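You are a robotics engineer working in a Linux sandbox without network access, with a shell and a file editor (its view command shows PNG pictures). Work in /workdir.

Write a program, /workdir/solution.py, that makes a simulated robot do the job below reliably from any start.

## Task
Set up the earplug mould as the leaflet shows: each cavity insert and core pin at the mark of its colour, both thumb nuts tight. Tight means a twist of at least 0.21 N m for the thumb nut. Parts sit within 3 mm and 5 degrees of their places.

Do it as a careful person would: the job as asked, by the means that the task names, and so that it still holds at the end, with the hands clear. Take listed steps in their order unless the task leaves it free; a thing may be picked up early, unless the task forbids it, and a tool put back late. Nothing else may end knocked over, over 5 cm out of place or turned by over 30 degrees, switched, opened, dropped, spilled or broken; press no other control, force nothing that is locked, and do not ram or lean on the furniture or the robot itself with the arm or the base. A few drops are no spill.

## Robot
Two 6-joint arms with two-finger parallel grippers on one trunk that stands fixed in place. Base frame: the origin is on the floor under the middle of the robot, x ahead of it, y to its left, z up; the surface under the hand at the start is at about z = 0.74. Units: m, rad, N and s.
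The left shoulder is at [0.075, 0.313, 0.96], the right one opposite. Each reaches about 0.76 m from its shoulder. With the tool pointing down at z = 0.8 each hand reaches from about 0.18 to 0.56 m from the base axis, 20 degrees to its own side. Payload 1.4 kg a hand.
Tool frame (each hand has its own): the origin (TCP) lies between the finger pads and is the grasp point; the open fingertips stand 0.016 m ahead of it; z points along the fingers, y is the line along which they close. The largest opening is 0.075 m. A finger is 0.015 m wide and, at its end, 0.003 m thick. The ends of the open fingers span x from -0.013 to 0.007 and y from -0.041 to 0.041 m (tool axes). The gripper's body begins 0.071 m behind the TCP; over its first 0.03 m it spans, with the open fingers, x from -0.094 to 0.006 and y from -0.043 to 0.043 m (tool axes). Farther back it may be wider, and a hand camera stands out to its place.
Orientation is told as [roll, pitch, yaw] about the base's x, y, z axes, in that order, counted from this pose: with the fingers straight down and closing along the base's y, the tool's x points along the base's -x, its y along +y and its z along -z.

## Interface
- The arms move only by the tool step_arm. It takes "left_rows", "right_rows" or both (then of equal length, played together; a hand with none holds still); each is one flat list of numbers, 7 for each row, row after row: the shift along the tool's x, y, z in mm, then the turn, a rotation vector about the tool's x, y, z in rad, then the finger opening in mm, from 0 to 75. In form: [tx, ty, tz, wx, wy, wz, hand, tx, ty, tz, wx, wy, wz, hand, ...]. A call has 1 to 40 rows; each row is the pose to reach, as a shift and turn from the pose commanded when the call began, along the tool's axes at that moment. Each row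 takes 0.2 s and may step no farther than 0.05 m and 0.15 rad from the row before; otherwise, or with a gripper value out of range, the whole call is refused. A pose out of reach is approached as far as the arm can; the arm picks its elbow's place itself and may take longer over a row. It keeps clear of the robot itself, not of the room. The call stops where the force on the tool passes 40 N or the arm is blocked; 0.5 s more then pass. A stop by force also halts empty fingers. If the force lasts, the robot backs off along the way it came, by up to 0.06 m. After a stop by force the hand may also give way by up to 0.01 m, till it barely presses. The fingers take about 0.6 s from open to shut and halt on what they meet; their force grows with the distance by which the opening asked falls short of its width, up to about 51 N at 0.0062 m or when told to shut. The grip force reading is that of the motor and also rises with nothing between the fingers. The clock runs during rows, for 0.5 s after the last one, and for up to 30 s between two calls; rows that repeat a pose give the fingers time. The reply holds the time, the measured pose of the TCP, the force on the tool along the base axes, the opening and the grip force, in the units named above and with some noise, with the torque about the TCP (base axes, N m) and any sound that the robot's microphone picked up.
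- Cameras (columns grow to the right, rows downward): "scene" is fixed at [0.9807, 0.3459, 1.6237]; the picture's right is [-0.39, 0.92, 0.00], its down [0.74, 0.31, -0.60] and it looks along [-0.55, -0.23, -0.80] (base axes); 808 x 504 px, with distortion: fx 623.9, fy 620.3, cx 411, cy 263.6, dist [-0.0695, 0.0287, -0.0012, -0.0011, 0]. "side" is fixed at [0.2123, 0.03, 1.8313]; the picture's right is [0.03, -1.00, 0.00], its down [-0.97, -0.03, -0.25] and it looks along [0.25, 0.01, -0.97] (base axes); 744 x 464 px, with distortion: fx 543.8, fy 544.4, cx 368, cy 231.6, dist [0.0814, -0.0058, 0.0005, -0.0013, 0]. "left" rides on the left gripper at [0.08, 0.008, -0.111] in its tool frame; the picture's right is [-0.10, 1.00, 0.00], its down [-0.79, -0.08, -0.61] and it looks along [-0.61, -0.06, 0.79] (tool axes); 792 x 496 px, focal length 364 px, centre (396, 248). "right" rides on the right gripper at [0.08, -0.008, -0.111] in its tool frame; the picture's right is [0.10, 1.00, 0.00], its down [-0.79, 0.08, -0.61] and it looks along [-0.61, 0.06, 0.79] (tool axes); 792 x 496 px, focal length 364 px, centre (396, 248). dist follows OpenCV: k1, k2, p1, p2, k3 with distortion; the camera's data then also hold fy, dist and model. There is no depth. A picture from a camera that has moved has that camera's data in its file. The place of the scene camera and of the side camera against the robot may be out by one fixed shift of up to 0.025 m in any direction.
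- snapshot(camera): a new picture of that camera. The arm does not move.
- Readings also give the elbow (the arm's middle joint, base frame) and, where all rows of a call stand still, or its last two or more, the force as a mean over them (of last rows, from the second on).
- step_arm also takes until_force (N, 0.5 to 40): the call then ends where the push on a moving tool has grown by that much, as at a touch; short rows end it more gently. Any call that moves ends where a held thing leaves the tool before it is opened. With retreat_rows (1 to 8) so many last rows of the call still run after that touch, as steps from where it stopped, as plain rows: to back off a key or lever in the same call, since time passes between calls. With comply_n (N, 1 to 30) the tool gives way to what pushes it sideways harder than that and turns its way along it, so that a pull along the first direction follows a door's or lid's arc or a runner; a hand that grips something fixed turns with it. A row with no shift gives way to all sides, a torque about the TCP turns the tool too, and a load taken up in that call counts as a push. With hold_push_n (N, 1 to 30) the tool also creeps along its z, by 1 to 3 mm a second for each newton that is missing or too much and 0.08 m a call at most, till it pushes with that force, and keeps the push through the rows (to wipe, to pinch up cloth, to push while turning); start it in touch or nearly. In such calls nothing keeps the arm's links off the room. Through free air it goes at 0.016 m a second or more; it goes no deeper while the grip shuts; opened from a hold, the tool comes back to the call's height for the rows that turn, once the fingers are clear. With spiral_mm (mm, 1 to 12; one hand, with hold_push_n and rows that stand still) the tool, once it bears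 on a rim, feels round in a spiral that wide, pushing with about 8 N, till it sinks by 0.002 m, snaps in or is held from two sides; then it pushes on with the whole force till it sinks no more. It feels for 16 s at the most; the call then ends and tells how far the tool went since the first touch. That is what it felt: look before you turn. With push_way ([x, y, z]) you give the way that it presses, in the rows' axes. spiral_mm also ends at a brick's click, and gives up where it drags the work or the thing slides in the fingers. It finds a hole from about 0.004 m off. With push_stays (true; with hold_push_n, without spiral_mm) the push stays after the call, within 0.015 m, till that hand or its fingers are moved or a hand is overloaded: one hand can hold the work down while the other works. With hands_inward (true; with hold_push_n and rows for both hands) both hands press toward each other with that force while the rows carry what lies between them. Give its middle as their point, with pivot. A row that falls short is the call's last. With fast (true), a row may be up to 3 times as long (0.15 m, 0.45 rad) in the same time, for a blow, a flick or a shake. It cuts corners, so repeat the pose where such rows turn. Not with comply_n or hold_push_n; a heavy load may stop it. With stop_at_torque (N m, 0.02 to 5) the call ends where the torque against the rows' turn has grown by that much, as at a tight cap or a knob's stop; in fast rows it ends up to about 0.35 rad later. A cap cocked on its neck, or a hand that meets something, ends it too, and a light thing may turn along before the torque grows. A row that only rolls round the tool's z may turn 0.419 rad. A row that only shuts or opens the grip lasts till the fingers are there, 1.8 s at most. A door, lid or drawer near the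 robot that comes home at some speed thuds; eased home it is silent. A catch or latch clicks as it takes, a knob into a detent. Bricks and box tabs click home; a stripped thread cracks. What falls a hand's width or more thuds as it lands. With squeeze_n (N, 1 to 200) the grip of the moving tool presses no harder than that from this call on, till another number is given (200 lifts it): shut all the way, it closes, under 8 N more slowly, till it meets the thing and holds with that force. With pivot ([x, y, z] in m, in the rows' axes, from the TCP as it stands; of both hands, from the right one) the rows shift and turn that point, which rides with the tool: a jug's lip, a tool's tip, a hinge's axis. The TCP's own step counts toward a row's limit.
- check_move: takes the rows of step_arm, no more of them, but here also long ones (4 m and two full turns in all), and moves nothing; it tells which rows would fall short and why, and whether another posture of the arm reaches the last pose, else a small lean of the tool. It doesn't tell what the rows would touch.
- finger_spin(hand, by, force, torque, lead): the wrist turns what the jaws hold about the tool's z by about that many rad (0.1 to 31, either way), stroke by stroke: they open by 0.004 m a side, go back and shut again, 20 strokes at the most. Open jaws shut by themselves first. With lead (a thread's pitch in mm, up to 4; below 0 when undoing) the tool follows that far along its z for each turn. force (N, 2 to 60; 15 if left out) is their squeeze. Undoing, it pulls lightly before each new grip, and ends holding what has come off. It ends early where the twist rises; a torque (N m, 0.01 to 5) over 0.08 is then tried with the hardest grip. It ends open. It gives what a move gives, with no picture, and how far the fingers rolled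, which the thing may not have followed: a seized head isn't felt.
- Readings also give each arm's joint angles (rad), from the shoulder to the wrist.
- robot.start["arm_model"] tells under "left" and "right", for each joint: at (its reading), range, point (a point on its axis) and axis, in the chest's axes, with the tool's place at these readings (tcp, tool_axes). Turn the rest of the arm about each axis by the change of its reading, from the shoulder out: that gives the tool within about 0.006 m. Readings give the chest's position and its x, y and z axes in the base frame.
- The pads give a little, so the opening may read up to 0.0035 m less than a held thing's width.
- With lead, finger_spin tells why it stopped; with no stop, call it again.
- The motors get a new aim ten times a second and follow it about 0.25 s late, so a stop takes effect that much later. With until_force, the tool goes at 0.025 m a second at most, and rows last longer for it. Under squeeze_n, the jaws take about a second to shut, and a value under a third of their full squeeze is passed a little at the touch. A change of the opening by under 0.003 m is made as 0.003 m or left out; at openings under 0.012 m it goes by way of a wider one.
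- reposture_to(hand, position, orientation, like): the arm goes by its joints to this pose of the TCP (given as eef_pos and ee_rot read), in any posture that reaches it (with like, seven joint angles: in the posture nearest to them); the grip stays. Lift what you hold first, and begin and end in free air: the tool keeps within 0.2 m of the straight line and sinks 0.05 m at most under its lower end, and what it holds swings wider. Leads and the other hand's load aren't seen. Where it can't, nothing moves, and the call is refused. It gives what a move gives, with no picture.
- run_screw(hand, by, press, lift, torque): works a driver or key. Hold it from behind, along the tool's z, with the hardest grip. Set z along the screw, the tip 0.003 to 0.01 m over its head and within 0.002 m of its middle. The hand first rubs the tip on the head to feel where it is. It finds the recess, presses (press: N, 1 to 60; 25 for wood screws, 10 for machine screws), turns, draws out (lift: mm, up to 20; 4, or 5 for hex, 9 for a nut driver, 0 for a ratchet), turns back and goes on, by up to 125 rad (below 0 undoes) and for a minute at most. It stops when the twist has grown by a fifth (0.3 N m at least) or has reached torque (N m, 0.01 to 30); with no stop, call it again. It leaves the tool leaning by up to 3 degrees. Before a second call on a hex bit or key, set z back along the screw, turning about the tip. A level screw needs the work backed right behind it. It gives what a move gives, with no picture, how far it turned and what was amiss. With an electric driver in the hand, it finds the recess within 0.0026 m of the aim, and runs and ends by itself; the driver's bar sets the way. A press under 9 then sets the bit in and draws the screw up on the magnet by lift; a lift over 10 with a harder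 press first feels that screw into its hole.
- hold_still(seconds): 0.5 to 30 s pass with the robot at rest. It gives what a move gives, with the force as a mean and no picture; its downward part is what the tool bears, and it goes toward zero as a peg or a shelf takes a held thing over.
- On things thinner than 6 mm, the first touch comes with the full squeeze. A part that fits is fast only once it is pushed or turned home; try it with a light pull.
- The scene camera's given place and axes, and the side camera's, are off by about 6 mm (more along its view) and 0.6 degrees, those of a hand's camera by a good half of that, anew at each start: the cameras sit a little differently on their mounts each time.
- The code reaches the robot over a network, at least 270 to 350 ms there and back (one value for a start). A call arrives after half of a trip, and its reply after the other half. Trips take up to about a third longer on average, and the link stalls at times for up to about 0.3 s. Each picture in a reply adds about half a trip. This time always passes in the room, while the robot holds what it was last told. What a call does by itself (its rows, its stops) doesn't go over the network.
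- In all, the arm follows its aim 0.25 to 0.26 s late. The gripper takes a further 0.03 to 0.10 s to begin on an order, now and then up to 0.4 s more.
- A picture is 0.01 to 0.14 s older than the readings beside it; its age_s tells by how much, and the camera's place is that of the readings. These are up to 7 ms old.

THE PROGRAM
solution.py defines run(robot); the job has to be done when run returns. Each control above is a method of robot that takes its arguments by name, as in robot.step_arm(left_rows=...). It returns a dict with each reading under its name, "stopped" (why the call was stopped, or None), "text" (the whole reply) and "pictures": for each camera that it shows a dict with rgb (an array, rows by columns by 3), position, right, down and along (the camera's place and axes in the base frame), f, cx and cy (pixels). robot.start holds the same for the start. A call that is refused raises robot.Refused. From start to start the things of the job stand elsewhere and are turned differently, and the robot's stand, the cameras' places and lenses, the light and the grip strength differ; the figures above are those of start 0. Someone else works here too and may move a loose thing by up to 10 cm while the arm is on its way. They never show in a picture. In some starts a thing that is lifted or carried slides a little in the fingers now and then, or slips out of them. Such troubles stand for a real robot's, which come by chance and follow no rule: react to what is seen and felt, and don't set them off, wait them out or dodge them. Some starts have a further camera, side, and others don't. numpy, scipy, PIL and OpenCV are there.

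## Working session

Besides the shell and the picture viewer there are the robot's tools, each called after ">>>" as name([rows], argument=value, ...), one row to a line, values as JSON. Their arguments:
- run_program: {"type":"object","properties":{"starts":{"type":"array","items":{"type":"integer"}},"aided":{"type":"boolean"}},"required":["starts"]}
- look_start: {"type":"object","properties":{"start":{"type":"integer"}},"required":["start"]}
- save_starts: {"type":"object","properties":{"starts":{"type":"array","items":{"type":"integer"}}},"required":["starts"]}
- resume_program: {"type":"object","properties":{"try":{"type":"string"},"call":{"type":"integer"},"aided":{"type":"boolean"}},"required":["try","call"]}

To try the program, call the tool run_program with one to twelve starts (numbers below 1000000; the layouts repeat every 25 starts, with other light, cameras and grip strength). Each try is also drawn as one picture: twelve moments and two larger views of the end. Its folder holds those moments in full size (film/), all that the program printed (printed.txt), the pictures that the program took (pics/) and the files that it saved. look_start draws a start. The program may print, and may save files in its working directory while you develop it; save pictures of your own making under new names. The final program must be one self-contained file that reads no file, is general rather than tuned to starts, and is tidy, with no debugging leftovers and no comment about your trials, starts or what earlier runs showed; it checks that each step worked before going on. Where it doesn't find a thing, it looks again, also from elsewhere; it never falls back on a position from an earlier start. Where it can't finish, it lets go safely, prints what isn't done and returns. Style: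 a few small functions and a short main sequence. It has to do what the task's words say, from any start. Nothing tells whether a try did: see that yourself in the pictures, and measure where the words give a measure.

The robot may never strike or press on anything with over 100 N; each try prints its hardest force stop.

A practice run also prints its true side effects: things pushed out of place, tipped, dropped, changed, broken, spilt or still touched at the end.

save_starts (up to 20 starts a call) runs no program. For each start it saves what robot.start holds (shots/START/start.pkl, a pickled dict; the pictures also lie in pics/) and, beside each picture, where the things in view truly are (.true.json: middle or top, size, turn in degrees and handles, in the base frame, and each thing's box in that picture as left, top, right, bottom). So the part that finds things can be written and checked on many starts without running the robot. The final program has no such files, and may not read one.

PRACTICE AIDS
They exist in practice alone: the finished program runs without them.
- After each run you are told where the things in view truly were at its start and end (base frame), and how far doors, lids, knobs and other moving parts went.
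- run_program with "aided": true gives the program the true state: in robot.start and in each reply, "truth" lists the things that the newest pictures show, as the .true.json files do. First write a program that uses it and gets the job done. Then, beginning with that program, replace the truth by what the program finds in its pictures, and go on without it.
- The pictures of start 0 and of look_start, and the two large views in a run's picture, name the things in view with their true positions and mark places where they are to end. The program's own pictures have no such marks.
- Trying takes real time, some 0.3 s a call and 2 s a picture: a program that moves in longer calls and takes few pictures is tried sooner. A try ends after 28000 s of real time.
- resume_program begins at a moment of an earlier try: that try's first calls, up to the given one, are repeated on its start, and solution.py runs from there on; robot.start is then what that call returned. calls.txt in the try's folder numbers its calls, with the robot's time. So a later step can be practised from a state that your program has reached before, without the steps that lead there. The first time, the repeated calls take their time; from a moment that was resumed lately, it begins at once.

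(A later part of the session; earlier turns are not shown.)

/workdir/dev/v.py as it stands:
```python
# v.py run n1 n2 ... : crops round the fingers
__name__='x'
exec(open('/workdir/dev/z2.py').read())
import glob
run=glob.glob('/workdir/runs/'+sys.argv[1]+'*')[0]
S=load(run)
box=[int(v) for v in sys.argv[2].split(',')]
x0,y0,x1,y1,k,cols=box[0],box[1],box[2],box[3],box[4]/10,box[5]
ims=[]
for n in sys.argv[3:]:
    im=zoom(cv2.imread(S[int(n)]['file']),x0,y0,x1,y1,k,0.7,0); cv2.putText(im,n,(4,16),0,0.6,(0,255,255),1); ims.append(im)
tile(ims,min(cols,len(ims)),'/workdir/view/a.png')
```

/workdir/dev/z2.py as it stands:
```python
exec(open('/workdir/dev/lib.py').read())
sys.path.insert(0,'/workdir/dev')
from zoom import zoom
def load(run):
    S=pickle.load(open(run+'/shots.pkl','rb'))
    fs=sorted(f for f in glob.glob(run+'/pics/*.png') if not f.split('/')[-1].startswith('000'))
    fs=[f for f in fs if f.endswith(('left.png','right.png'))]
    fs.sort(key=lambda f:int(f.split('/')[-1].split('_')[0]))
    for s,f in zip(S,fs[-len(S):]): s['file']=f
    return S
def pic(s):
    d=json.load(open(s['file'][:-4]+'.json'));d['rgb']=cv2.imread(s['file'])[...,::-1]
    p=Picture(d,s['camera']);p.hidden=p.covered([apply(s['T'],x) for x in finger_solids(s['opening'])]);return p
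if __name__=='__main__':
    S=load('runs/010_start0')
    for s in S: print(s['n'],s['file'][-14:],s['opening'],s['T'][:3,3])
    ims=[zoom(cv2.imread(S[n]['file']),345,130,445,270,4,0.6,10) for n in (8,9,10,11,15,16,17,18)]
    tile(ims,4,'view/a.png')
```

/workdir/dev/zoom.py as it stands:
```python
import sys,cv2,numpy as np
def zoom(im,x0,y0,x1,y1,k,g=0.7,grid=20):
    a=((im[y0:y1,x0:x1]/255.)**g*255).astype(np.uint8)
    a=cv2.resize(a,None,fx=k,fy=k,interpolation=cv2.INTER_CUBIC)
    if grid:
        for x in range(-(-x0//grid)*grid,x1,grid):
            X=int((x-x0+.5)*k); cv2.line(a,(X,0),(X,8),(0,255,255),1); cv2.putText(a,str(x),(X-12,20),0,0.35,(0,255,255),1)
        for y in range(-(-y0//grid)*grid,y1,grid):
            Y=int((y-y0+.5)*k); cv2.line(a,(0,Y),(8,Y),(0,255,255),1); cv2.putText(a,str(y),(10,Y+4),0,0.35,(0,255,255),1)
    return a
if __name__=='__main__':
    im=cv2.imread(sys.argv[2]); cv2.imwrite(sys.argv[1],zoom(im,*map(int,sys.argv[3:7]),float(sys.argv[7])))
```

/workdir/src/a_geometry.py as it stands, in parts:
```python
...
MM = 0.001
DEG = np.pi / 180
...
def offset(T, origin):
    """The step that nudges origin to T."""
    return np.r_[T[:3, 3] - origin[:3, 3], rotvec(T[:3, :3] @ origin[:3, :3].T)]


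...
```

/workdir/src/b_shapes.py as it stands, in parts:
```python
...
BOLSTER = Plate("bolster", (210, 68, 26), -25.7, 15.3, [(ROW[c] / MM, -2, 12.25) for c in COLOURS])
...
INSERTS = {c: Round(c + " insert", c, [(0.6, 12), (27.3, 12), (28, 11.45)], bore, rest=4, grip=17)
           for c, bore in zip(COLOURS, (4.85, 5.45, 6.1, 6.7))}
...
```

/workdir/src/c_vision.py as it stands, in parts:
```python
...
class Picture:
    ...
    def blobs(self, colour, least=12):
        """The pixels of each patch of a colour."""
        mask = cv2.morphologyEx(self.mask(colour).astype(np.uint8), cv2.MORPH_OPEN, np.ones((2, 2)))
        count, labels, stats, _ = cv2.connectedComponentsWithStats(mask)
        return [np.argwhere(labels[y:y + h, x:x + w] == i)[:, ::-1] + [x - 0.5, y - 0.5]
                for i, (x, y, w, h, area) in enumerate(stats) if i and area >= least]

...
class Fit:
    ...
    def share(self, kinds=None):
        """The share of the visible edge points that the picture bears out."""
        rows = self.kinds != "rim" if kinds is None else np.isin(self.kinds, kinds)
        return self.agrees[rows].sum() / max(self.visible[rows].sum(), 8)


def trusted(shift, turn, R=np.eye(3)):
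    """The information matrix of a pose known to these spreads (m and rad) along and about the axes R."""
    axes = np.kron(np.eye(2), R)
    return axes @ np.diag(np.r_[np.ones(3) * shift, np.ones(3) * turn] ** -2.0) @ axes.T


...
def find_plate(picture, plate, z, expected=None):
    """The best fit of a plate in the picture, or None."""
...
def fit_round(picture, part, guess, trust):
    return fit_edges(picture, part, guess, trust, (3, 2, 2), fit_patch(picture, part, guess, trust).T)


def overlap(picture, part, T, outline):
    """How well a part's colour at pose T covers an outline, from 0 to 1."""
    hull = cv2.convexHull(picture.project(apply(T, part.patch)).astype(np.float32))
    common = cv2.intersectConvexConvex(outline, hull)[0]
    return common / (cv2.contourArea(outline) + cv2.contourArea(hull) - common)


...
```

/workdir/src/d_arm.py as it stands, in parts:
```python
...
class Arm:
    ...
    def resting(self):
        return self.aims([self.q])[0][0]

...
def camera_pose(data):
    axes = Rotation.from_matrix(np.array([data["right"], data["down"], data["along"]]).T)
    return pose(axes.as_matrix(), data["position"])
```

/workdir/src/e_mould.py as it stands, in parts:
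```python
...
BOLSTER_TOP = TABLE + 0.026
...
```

```bash
cd /workdir
python3 dev/v.py 029_start1 0,0,792,496,8,3 5 6 7 32 33 37; python3 - <<'EOF'
import pickle,numpy as np,glob
np.set_printoptions(precision=3,suppress=True,linewidth=170)
for f in sorted(glob.glob('/workdir/runs/029_start[12]/c*.pkl')):
    s=pickle.load(open(f,'rb'))
    for a in s['arms']: print(f[-18:],a['side'],a['errors'])
EOF
```

```text
/029_start1/c0.pkl left [0.   0.   0.   0.   0.   0.   0.   0.03 0.   0.1  0.1  0.   0.   0.   0.   0.   0.   0.   0.   0.   0.   0.  ]
/029_start1/c0.pkl right [0.   0.   0.   0.   0.   0.   0.   0.03 0.   0.1  0.1  0.   0.   0.   0.   0.   0.   0.   0.   0.   0.   0.  ]
29_start1/c106.pkl left [ 0.     0.022  0.015 -0.077 -0.065  0.018  0.     0.037  0.016  0.094  0.1    0.     0.     0.     0.001  0.004 -0.002 -0.    -0.005  0.378 -0.034  0.275]
29_start1/c106.pkl right [-0.002 -0.014  0.002  0.007  0.006  0.013  0.     0.032 -0.009  0.089  0.081  0.     0.    -0.     0.    -0.001 -0.001 -0.    -0.001  0.347 -0.072  0.728]
/029_start2/c0.pkl left [0.   0.   0.   0.   0.   0.   0.   0.03 0.   0.1  0.1  0.   0.   0.   0.   0.   0.   0.   0.   0.   0.   0.  ]
/029_start2/c0.pkl right [0.   0.   0.   0.   0.   0.   0.   0.03 0.   0.1  0.1  0.   0.   0.   0.   0.   0.   0.   0.   0.   0.   0.  ]
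29_start2/c395.pkl left [-0.007 -0.012  0.001 -0.056 -0.019  0.074  0.     0.042 -0.08   0.038  0.077  0.     0.001 -0.001 -0.    -0.005 -0.003 -0.001 -0.001  0.322 -0.137  0.476]
29_start2/c395.pkl right [-0.001 -0.007  0.028 -0.025 -0.023 -0.012  0.     0.018 -0.077  0.133  0.082  0.     0.     0.001 -0.001 -0.003  0.001 -0.001  0.001  0.307 -0.128  0.487]
```

View /workdir/view/a.png

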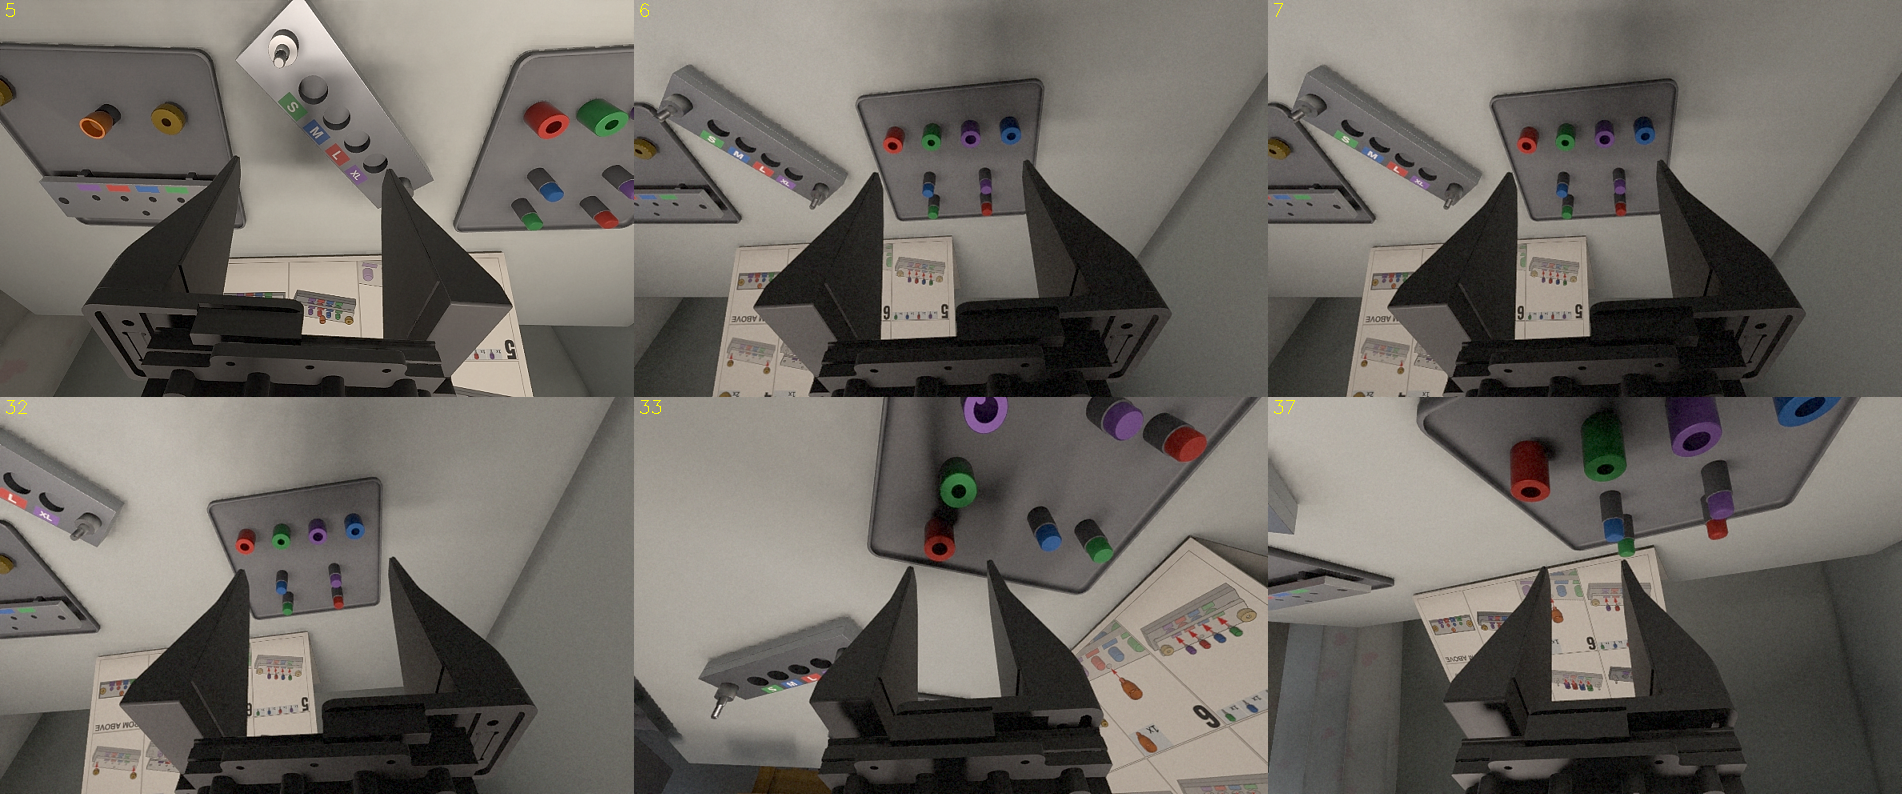

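```bash
cd /workdir && python3 - <<'EOF'
__name__='x'
exec(open('/workdir/dev/z2.py').read())
np.set_printoptions(precision=2,suppress=True,linewidth=170)
S=load('runs/029_start1')
part=INSERTS['green']
for n in (32,33,37):
    p=pic(S[n]); print(n,S[n]['T'][:3,3],S[n]['T'][:3,2])
    for blob in p.blobs('green',60):
        outline = cv2.convexHull(blob.astype(np.float32))
        T=resting(p,part,outline,np.eye(3),part.rest); print('  blob',len(blob),T[:3,3]*1000,overlap(p,part,T,outline))
        for turn in (3,6):
            f=fit_round(p,part,T,trusted(np.array([8,8,2])*MM,turn*DEG));T=f.T
            print('      ',T[:3,3]*1000,T[:3,2],f.share(),overlap(p,part,T,outline))
np.set_printoptions(precision=0,suppress=True,linewidth=170)
M=pickle.load(open(f'/workdir/runs/029_start1/moves.pkl','rb'))
for i,m in enumerate(M): 
    if m['side']=='left': print(i,m['side'],'aim-q',(m['aim']-m['motor'])*1000,'err',(m['q']-m['path'][-1])*1000,'q',m['motor']*1000)
EOF
```

```text
32 [0.36 0.25 0.97] [ 0.09 -0.01 -1.  ]
  blob 599 [455.31 190.67 743.4 ] 0.7361953099563797
       [459.88 188.97 740.63] [-0.06  0.06  1.  ] 0.9595959595959596 0.8112369329596254
       [460.2  188.72 739.6 ] [-0.06  0.06  1.  ] 1.0 0.8148172651645414
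  blob 187 [580.75 176.17 743.4 ] 0.32722877785198456
       [575.94 179.22 742.96] [-0.    0.06  1.  ] 0.68 0.3192919642129033
       [575.43 179.21 743.15] [0.03 0.07 1.  ] 0.61 0.3181160847874329
  blob 116 [ 539.95 -223.48  743.4 ] 0.1425103389784096
       [ 536.36 -211.85  742.22] [-0.02 -0.02  1.  ] 0.47 0.13962144203793087
       [ 524.37 -214.63  742.04] [0.08 0.06 1.  ] 0.47 0.09987154787739264
33 [0.46 0.19 0.82] [ 0.07 -0.17 -0.98]
  blob 2021 [460.3  208.01 743.4 ] 0.627649702392155
       [459.71 210.01 742.57] [-0.01  0.01  1.  ] 0.6428571428571429 0.6017170343149499
       [459.34 210.31 741.32] [ 0.06 -0.06  1.  ] 0.5656565656565656 0.596730584654705
  blob 840 [571.35 191.78 743.4 ] 0.301748217155105
       [573.04 194.57 744.04] [0.02 0.06 1.  ] 0.5252525252525253 0.2921999972904499
       [564.93 199.17 745.84] [0.   0.08 1.  ] 0.5555555555555556 0.2741675183898156
  blob 114 [770.46 144.97 743.4 ] 0.05824445843010897
       [765.73 146.24 744.49] [ 0.01 -0.    1.  ] 0.33 0.05736842422269874
       [764.51 146.26 745.25] [-0.03  0.02  1.  ] 0.32 0.056506598442060574
  blob 81 [ 331.43 -111.46  743.4 ] 0.07813801914035064
       [330.33 -97.43 741.62] [0.01 0.03 1.  ] 0.5697674418604651 0.07375854084829837
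       [328.03 -94.59 741.77] [ 0.03 -0.01  1.  ] 0.5888888888888889 0.07091783170637071
  blob 73 [ 319.56 -119.66  743.4 ] 0.0783817030738724
       [ 324.32 -119.11  743.56] [ 0.04 -0.01  1.  ] 0.33695652173913043 0.07932057519820969
       [ 326.72 -119.49  742.42] [ 0.05 -0.    1.  ] 0.4606741573033708 0.07362713697839916
  blob 64 [1015.1   -39.16  743.4 ] 0.08394322799420081
       [1008.19  -28.25  740.61] [0.06 0.02 1.  ] 0.61 0.08229043433015705
       [1007.9   -28.61  740.61] [0.04 0.06 1.  ] 0.61 0.08122610646395803
37 [0.45 0.19 0.82] [ 0.62 -0.18 -0.76]
  blob 3569 [434.41 205.86 743.4 ] 0.5481250816610973
       [435.31 207.6  742.2 ] [ 0.03 -0.01  1.  ] 0.5842696629213483 0.5496416324495744
       [435.71 207.66 741.48] [ 0.1  -0.04  0.99] 0.6966292134831461 0.5628313490859037
  blob 429 [558.5 188.7 743.4] 0.25571419957676844
       [544.33 194.43 744.19] [0.08 0.06 1.  ] 0.72 0.22703563470656513
       [542.05 194.95 744.89] [0.11 0.05 0.99] 0.66 0.22485892422664885
  blob 74 [ 505.25 -163.67  743.4 ] 0.04792960974778273
       [ 504.39 -164.12  743.62] [ 0.05 -0.04  1.  ] 0.5959595959595959 0.049094841832510956
       [ 504.86 -165.56  743.41] [ 0.05 -0.06  1.  ] 0.5959595959595959 0.04966125890114002
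5 left aim-q [  2.  12.  19. -14.  17.  10.] err [ 6.  7. -4.  1. -2.  4.] q [ 161.  202. 1642. 1206. 1583.  155.]
6 left aim-q [ -0.  21. -25.  21.  15. -12.] err [ 9. -1.  5. -7. -1. -2.] q [ 698.  653. 1037. 1384. 1641.  -19.]
7 left aim-q [  7.  27. -29. -11.  19.  13.] err [ 2. -7.  9. -1. -5.  1.] q [ 703.  763.  955. 1244. 1805.  674.]
8 left aim-q [ -6. -36.  16. -12. -15. -13.] err [-2.  8. -1. -1.  0.  0.] q [ 675.  756.  981. 1223. 1470. -707.]
9 left aim-q [ -7. -15.  12.  13.  15.  12.] err [ -1. -13.   3.   0.  -1.   1.] q [-377.  -37. 1897. 1300. 1641. -389.]
23 left aim-q [ 1. 10. -5. 13. 27. 21.] err [  7.   8. -16.   1. -13.  -7.] q [ 164.  182. 1585. 1312. 1642.  127.]
24 left aim-q [ -4.  29. -21.  -2.  10.  -0.] err [ 12.  -9.   1. -10.  -8. -12.] q [ 819.  396. 1421. 1241. 1630.  -30.]
25 left aim-q [ -9.  33. -20.  17.  20.  25.] err [  1. -14.   1.  -3.  -5. -12.] q [ 766.  586. 1239. 1257. 1688.  628.]
26 left aim-q [ -0.  29.  16.  -9. -19. -10.] err [10. -8. -1. -4.  5. -3.] q [ 862.  585. 1248. 1246. 1590. -677.]
27 left aim-q [-10. -28.  15.  23.  29.  23.] err [  1.  -1.  -1. -10. -15. -10.] q [-374.  -24. 1894. 1290. 1627. -400.]
59 left aim-q [ 1. 10. -3. 18. 25. 21.] err [  7.  10. -16.  -3. -11.  -9.] q [ 164.  182. 1583. 1307. 1644.  127.]
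60 left aim-q [  2.  18.  28. -17.  -4.  -0.] err [  6.   2. -12.   3. -11. -12.] q [ 304.  620. 1517.  901. 1496. -874.]
61 left aim-q [ -9. -19.  19.  18.  25.  26.] err [ -0. -10.  -5.  -4. -10. -13.] q [ 150.  161. 1597. 1307. 1644.  122.]
62 left aim-q [ -1.  23.  25. -16.  -5.  -3.] err [ 10.  -2.  -8.   3. -10.  -9.] q [ 307.  614. 1522.  899. 1497. -871.]
63 left aim-q [ -7. -22.  21.  23.  27.  28.] err [ -2.  -6.  -6.  -9. -13. -14.] q [ 148.  164. 1595. 1302. 1642.  120.]
64 left aim-q [ -3.  13.  29. -19.   2. -12.] err [ 12.   6. -14.   6.  -1.  -2.] q [ 288.  284. 2225.  -49. 1639.  -19.]
65 left aim-q [ -9. -22. -13.  23.  25.  21.] err [  0.  -6.  -6.  -9. -12.  -8.] q [ 150.  164. 1593. 1302. 1644.  127.]
66 left aim-q [  3.  14.  28. -14.   2.  -5.] err [  6.   5. -13.   1.  -1.  -9.] q [ 281.  360. 2014.  257. 1639.  -26.]
67 left aim-q [ -9. -13. -12.  18.  25.  22.] err [ -0. -15.  -8.  -3. -11. -10.] q [ 150.  155. 1592. 1307. 1644.  126.]
68 left aim-q [ -0.  25.  22. -15.  -5.  -3.] err [  9.  -5.  -6.   2.  -9. -10.] q [ 307.  611. 1525.  899. 1497. -871.]
69 left aim-q [ -9. -29.  22.  25.  28.  23.] err [  0.   0.  -7. -12. -14. -10.] q [-375.  -23. 1887. 1288. 1628. -400.]
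```

```bash
cd /workdir && python3 - <<'EOF'
__name__='x'
exec(open('/workdir/dev/z2.py').read())
np.set_printoptions(precision=1,suppress=True,linewidth=170)
S=load('runs/029_start1')
for n in range(0,34):
    s=S[n]
    p=pic(s); f=find_plate(p,BOLSTER,BOLSTER_TOP)
    d=json.load(open(s['file'][:-4]+'.json'))
    raw=camera_pose(d)
    print(n,s['side'],s['file'][-13:],'cam',s['camera'][:3,3]*1000,'raw-diff',offset(s['camera'],raw)*np.r_[[1000]*3,[57.3]*3], None if f is None else (f.T[:3,3]*1000, f.T[:3,2]*57.3, round(f.share(),2)))
EOF
```

```text
Traceback (most recent call last):
  File "<stdin>", line 7, in <module>
NameError: name 'BOLSTER_TOP' is not defined
```

```bash
cd /workdir && cat dev/lib.py | head -12; python3 - <<'EOF'
__name__='x'
exec(open('/workdir/dev/z2.py').read())
np.set_printoptions(precision=1,suppress=True,linewidth=170)
S=load('runs/029_start1')
for n in range(0,34):
    s=S[n]
    p=pic(s); f=find_plate(p,BOLSTER,0.766)
    d=json.load(open(s['file'][:-4]+'.json'))
    raw=camera_pose(d)
    print(n,s['side'],s['file'][-13:],'cam',s['camera'][:3,3]*1000,'raw-diff',offset(s['camera'],raw)*np.r_[[1000]*3,[57.3]*3], None if f is None else (f.T[:3,3]*1000, f.T[:3,2]*57.3, round(f.share(),2)))
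EOF
```

```text
import sys,glob,pickle,json,time
exec(''.join(open(f).read() for f in sorted(glob.glob('/workdir/src/[abc]_*.py'))))
np.set_printoptions(precision=3,suppress=True,linewidth=170)
def campose(pic): return pose(Rotation.from_matrix(np.array([pic['right'],pic['down'],pic['along']]).T).as_matrix(),pic['position'])
def read_pose(r,side): return pose(Rotation.from_euler('xyz',r[side+'_ee_rot']).as_matrix()@DOWN,r[side+'_eef_pos'])
def render(pic,fits=(),box=None,k=1,pts=()):
    a=(np.clip(pic.rgb*.65,0,1)**.7*255).astype(np.uint8)[...,::-1]
    x0,y0,x1,y1=box or (0,0,792,496)
    a=cv2.resize(a[y0:y1,x0:x1],None,fx=k,fy=k,interpolation=cv2.INTER_CUBIC).copy()
    def dot(u,c): cv2.circle(a,tuple(np.clip(np.round((u-[x0,y0]+.5)*k-.5),-9e3,9e3).astype(int).tolist()),1 if k>1.5 else 0,c,-1)
    for f in fits:
        if f is None: continueTraceback (most recent call last):
  File "<stdin>", line 9, in <module>
NameError: name 'camera_pose' is not defined
```

```bash
cd /workdir && sed -i "s#glob.glob('/workdir/src/\[abc\]_\*.py')#glob.glob('/workdir/src/*.py')#" dev/lib.py && cat >> dev/lib.py <<'EOF'
U6 = np.r_[[1000] * 3, [57.3] * 3]
def log(*a): pass
class FakeRobot:
    def __init__(s,n): s.start=pickle.load(open(f'/workdir/shots/{n}/start.pkl','rb'))
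def things(n):
    out={}
    for f in glob.glob(f'/workdir/shots/{n}/pics/*.true.json'):
        for t in json.load(open(f))['things']: out[(t['name'],tuple(t['centre']))]=t
    return list(out.values())
EOF
python3 - <<'EOF'
__name__='x'
exec(open('/workdir/dev/z2.py').read())
np.set_printoptions(precision=1,suppress=True,linewidth=170)
S=load('runs/029_start1')
for n in range(0,34):
    s=S[n]
    p=pic(s); f=find_plate(p,BOLSTER,0.766)
    d=json.load(open(s['file'][:-4]+'.json'))
    raw=camera_pose(d)
    print(n,s['side'],s['file'][-13:],'cam',s['camera'][:3,3]*1000,'raw-diff',offset(s['camera'],raw)*np.r_[[1000]*3,[57.3]*3], None if f is None else (f.T[:3,3]*1000, f.T[:3,2]*57.3, round(f.share(),2)))
EOF
```

```text
0 right 002_right.png cam [ 269.9 -261.4 1069.2] raw-diff [ 0.6  1.  -1.   0.   0.6  0.1] (array([470.7, -12.4, 758.3]), array([ 0.3, -0.2, 57.3]), np.float64(0.95))
1 right 003_right.png cam [ 269.9 -261.4 1069.2] raw-diff [ 0.6  1.  -1.   0.   0.5  0.1] (array([470.6, -12.4, 758.5]), array([ 0.4, -0.2, 57.3]), np.float64(0.94))
2 right 004_right.png cam [ 268.  -259.1 1070.5] raw-diff [-1.3  3.3  0.4  0.1  0.5  0.1] (array([468.9, -10. , 759.9]), array([ 0.3, -0.2, 57.3]), np.float64(0.95))
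3 right 007_right.png cam [ 313.8 -124.8 1037.3] raw-diff [-2.4 -0.   4.5 -0.4  0.1 -0.2] (array([470.5, -12.5, 767.2]), array([ 0.1, -0.1, 57.3]), np.float64(0.88))
4 right 009_right.png cam [ 413.1 -130.  1008.2] raw-diff [-1.3 -0.8  2.1 -0.5  0.1 -0.4] (array([470.9, -11.1, 765.8]), array([-0.1, -0. , 57.3]), np.float64(0.81))
5 right 012_right.png cam [ 337.7  -38.7 1005. ] raw-diff [-2.1  4.   2.  -0.2  0.4  0.2] (array([471.1, -11.1, 765.9]), array([-0. , -0.5, 57.3]), np.float64(0.89))
6 left /016_left.png cam [ 269.2  257.4 1067.8] raw-diff [ 0.9  0.5 -1.2 -0.   0.5  0.1] (array([450.6,  -5.7, 751.5]), array([ 0.2, -3.2, 57.2]), np.float64(0.77))
7 left /017_left.png cam [ 269.2  257.4 1067.8] raw-diff [ 0.9  0.5 -1.1 -0.   0.5  0.1] (array([454.3,  -8.9, 747.1]), array([ 1.9, -1.7, 57.2]), np.float64(0.9))
8 left /019_left.png cam [ 265.7  256.4 1070.4] raw-diff [-2.6 -0.5  1.5 -0.   0.5  0.1] (array([441.1,   0. , 763.6]), array([ 1.4, -5. , 57.1]), np.float64(0.63))
9 left /022_left.png cam [ 314.   100.4 1035.9] raw-diff [  3.6  -9.2 -27.   -4.    1.7   0.9] (array([468.9, -38.6, 738.4]), array([ 1.8,  2.3, 57.2]), np.float64(0.93))
10 left /024_left.png cam [313.6   1.4 989.9] raw-diff [  1.6 -11.9 -22.9  -4.    1.6   0.4] (array([468.5, -34.3, 736.9]), array([ 1.9,  1.8, 57.2]), np.float64(0.89))
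11 left /027_left.png cam [418.1 111.8 985.6] raw-diff [  4.4  -9.  -32.2  -3.5   2.    0.1] (array([470.6, -37.7, 737.9]), array([ 1.5,  2.4, 57.2]), np.float64(0.84))
12 right 031_right.png cam [382.4 -95.9 978.6] raw-diff [-2.1  0.1  2.1 -0.6  0.3 -0.1] (array([472.4, -14.8, 765.7]), array([-0.1,  0.3, 57.3]), np.float64(0.89))
13 right 034_right.png cam [ 327.6 -126.7  946.7] raw-diff [-3.8 -0.4  2.7 -0.4  0.3 -1.1] (array([469.6, -14.7, 765.8]), array([ 0.2,  0.1, 57.3]), np.float64(0.9))
14 right 058_right.png cam [ 265.9 -256.4 1072.6] raw-diff [-4.5  2.9  3.3 -0.4  0.3 -0.7] (array([381. , -12. , 765.8]), array([ 0. ,  0.3, 57.3]), np.float64(0.95))
15 right 059_right.png cam [ 265.9 -256.4 1072.6] raw-diff [-4.5  2.9  3.3 -0.4  0.3 -0.7] (array([381. , -11.9, 765.6]), array([ 0. ,  0.3, 57.3]), np.float64(0.95))
16 right 060_right.png cam [ 265.7 -256.4 1072.9] raw-diff [-4.7  2.9  3.5 -0.4  0.3 -0.7] (array([380.7, -11.7, 765.5]), array([ 0. ,  0.3, 57.3]), np.float64(0.92))
17 right 063_right.png cam [ 242.7 -143.3 1036.6] raw-diff [-4.2 -0.9  4.1 -0.5 -0.1 -1. ] (array([381.6, -11.5, 767. ]), array([-0.3,  0.3, 57.3]), np.float64(0.85))
18 right 065_right.png cam [ 337.9 -136.5 1007.2] raw-diff [-3.9 -4.3  3.7 -0.6  0.1 -1.1] (array([380.3, -11.9, 767.5]), array([ 0.5, -0.2, 57.3]), np.float64(0.76))
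19 right 068_right.png cam [ 251.2  -53.2 1008.1] raw-diff [-4.7  2.4  2.6 -0.2  0.1 -0.6] (array([379.8, -11. , 767. ]), array([ 0. , -0.1, 57.3]), np.float64(0.88))
20 left /072_left.png cam [ 267.5  256.8 1071.9] raw-diff [  7.6  -7.5 -20.8  -4.3  -0.9   0.9] (array([381.4, -31.8, 754.3]), array([ 0.4,  2.5, 57.2]), np.float64(0.97))
21 left /073_left.png cam [ 267.5  256.8 1071.9] raw-diff [  7.6  -7.5 -20.8  -4.3  -0.9   0.9] (array([381.4, -31.8, 754.1]), array([ 0.5,  2.6, 57.2]), np.float64(0.97))
22 left /074_left.png cam [ 267.4  256.8 1071.9] raw-diff [  7.5  -7.5 -20.8  -4.3  -0.9   0.9] (array([381.3, -31.8, 754.2]), array([ 0.6,  2.6, 57.2]), np.float64(0.98))
23 left /077_left.png cam [ 250.9  112.2 1038.5] raw-diff [  2.3  -9.  -24.1  -3.7   2.    0.9] (array([378.6, -34.2, 741.5]), array([ 1.8,  2. , 57.2]), np.float64(0.91))
24 left /079_left.png cam [ 249.    23.1 1011.7] raw-diff [ -0.3 -12.7 -20.7  -4.    1.7   0.5] (array([378.7, -31.9, 740.5]), array([ 1.8,  2.1, 57.2]), np.float64(0.81))
25 left /082_left.png cam [ 345.3   96.4 1010.3] raw-diff [  3.9  -6.6 -29.6  -3.4   2.3   0.9] (array([377.6, -33.6, 738.6]), array([ 2.3,  1.9, 57.2]), np.float64(0.77))
26 right 086_right.png cam [309.  -96.6 987.2] raw-diff [-4.1 -1.1  2.7 -0.5  0.2 -0.9] (array([381.5, -12.1, 766.5]), array([-0.1, -0.1, 57.3]), np.float64(0.83))
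27 right 088_right.png cam [ 236.2 -109.4  944.7] raw-diff [-4.8 -1.2  2.6 -0.3  0.1 -1.1] (array([379.6, -11.1, 766.1]), array([ 0.3, -0.1, 57.3]), np.float64(0.79))
28 right 111_right.png cam [309.  -42.9 995.1] raw-diff [-6.1 -0.   2.2 -0.5  0.1 -0.8] (array([373.6,  40.3, 767.2]), array([ 0.3, -0.1, 57.3]), np.float64(0.87))
29 right 113_right.png cam [314.7 -32.4 989.3] raw-diff [-4.1 -1.4  1.6 -0.3  0.2 -1.1] (array([374.3,  40.7, 767.1]), array([ 0.2, -0.3, 57.3]), np.float64(0.83))
30 right 115_right.png cam [244.4 -11.6 946.8] raw-diff [-3.6 -1.7  1.6 -0.6 -0.1 -1. ] (array([374.9,  39.9, 766.5]), array([ 0.4, -0.1, 57.3]), np.float64(0.84))
31 right 133_right.png cam [ 267.  -122.9  990.7] raw-diff [-5.8  0.5  2.2 -0.2  0.1 -0.6] (array([347.4, -72.2, 765.8]), array([-0.1, -0.4, 57.3]), np.float64(0.86))
32 left /137_left.png cam [ 268.3  256.8 1071.2] raw-diff [  7.8  -7.5 -20.7  -4.4  -1.    0.8] None
33 left /139_left.png cam [427.8 284.9 919.8] raw-diff [  2.5  -2.3 -29.4  -4.    0.3   0.8] (array([341.3, -87.4, 750.6]), array([ 1.1,  2.8, 57.2]), np.float64(0.91))
```

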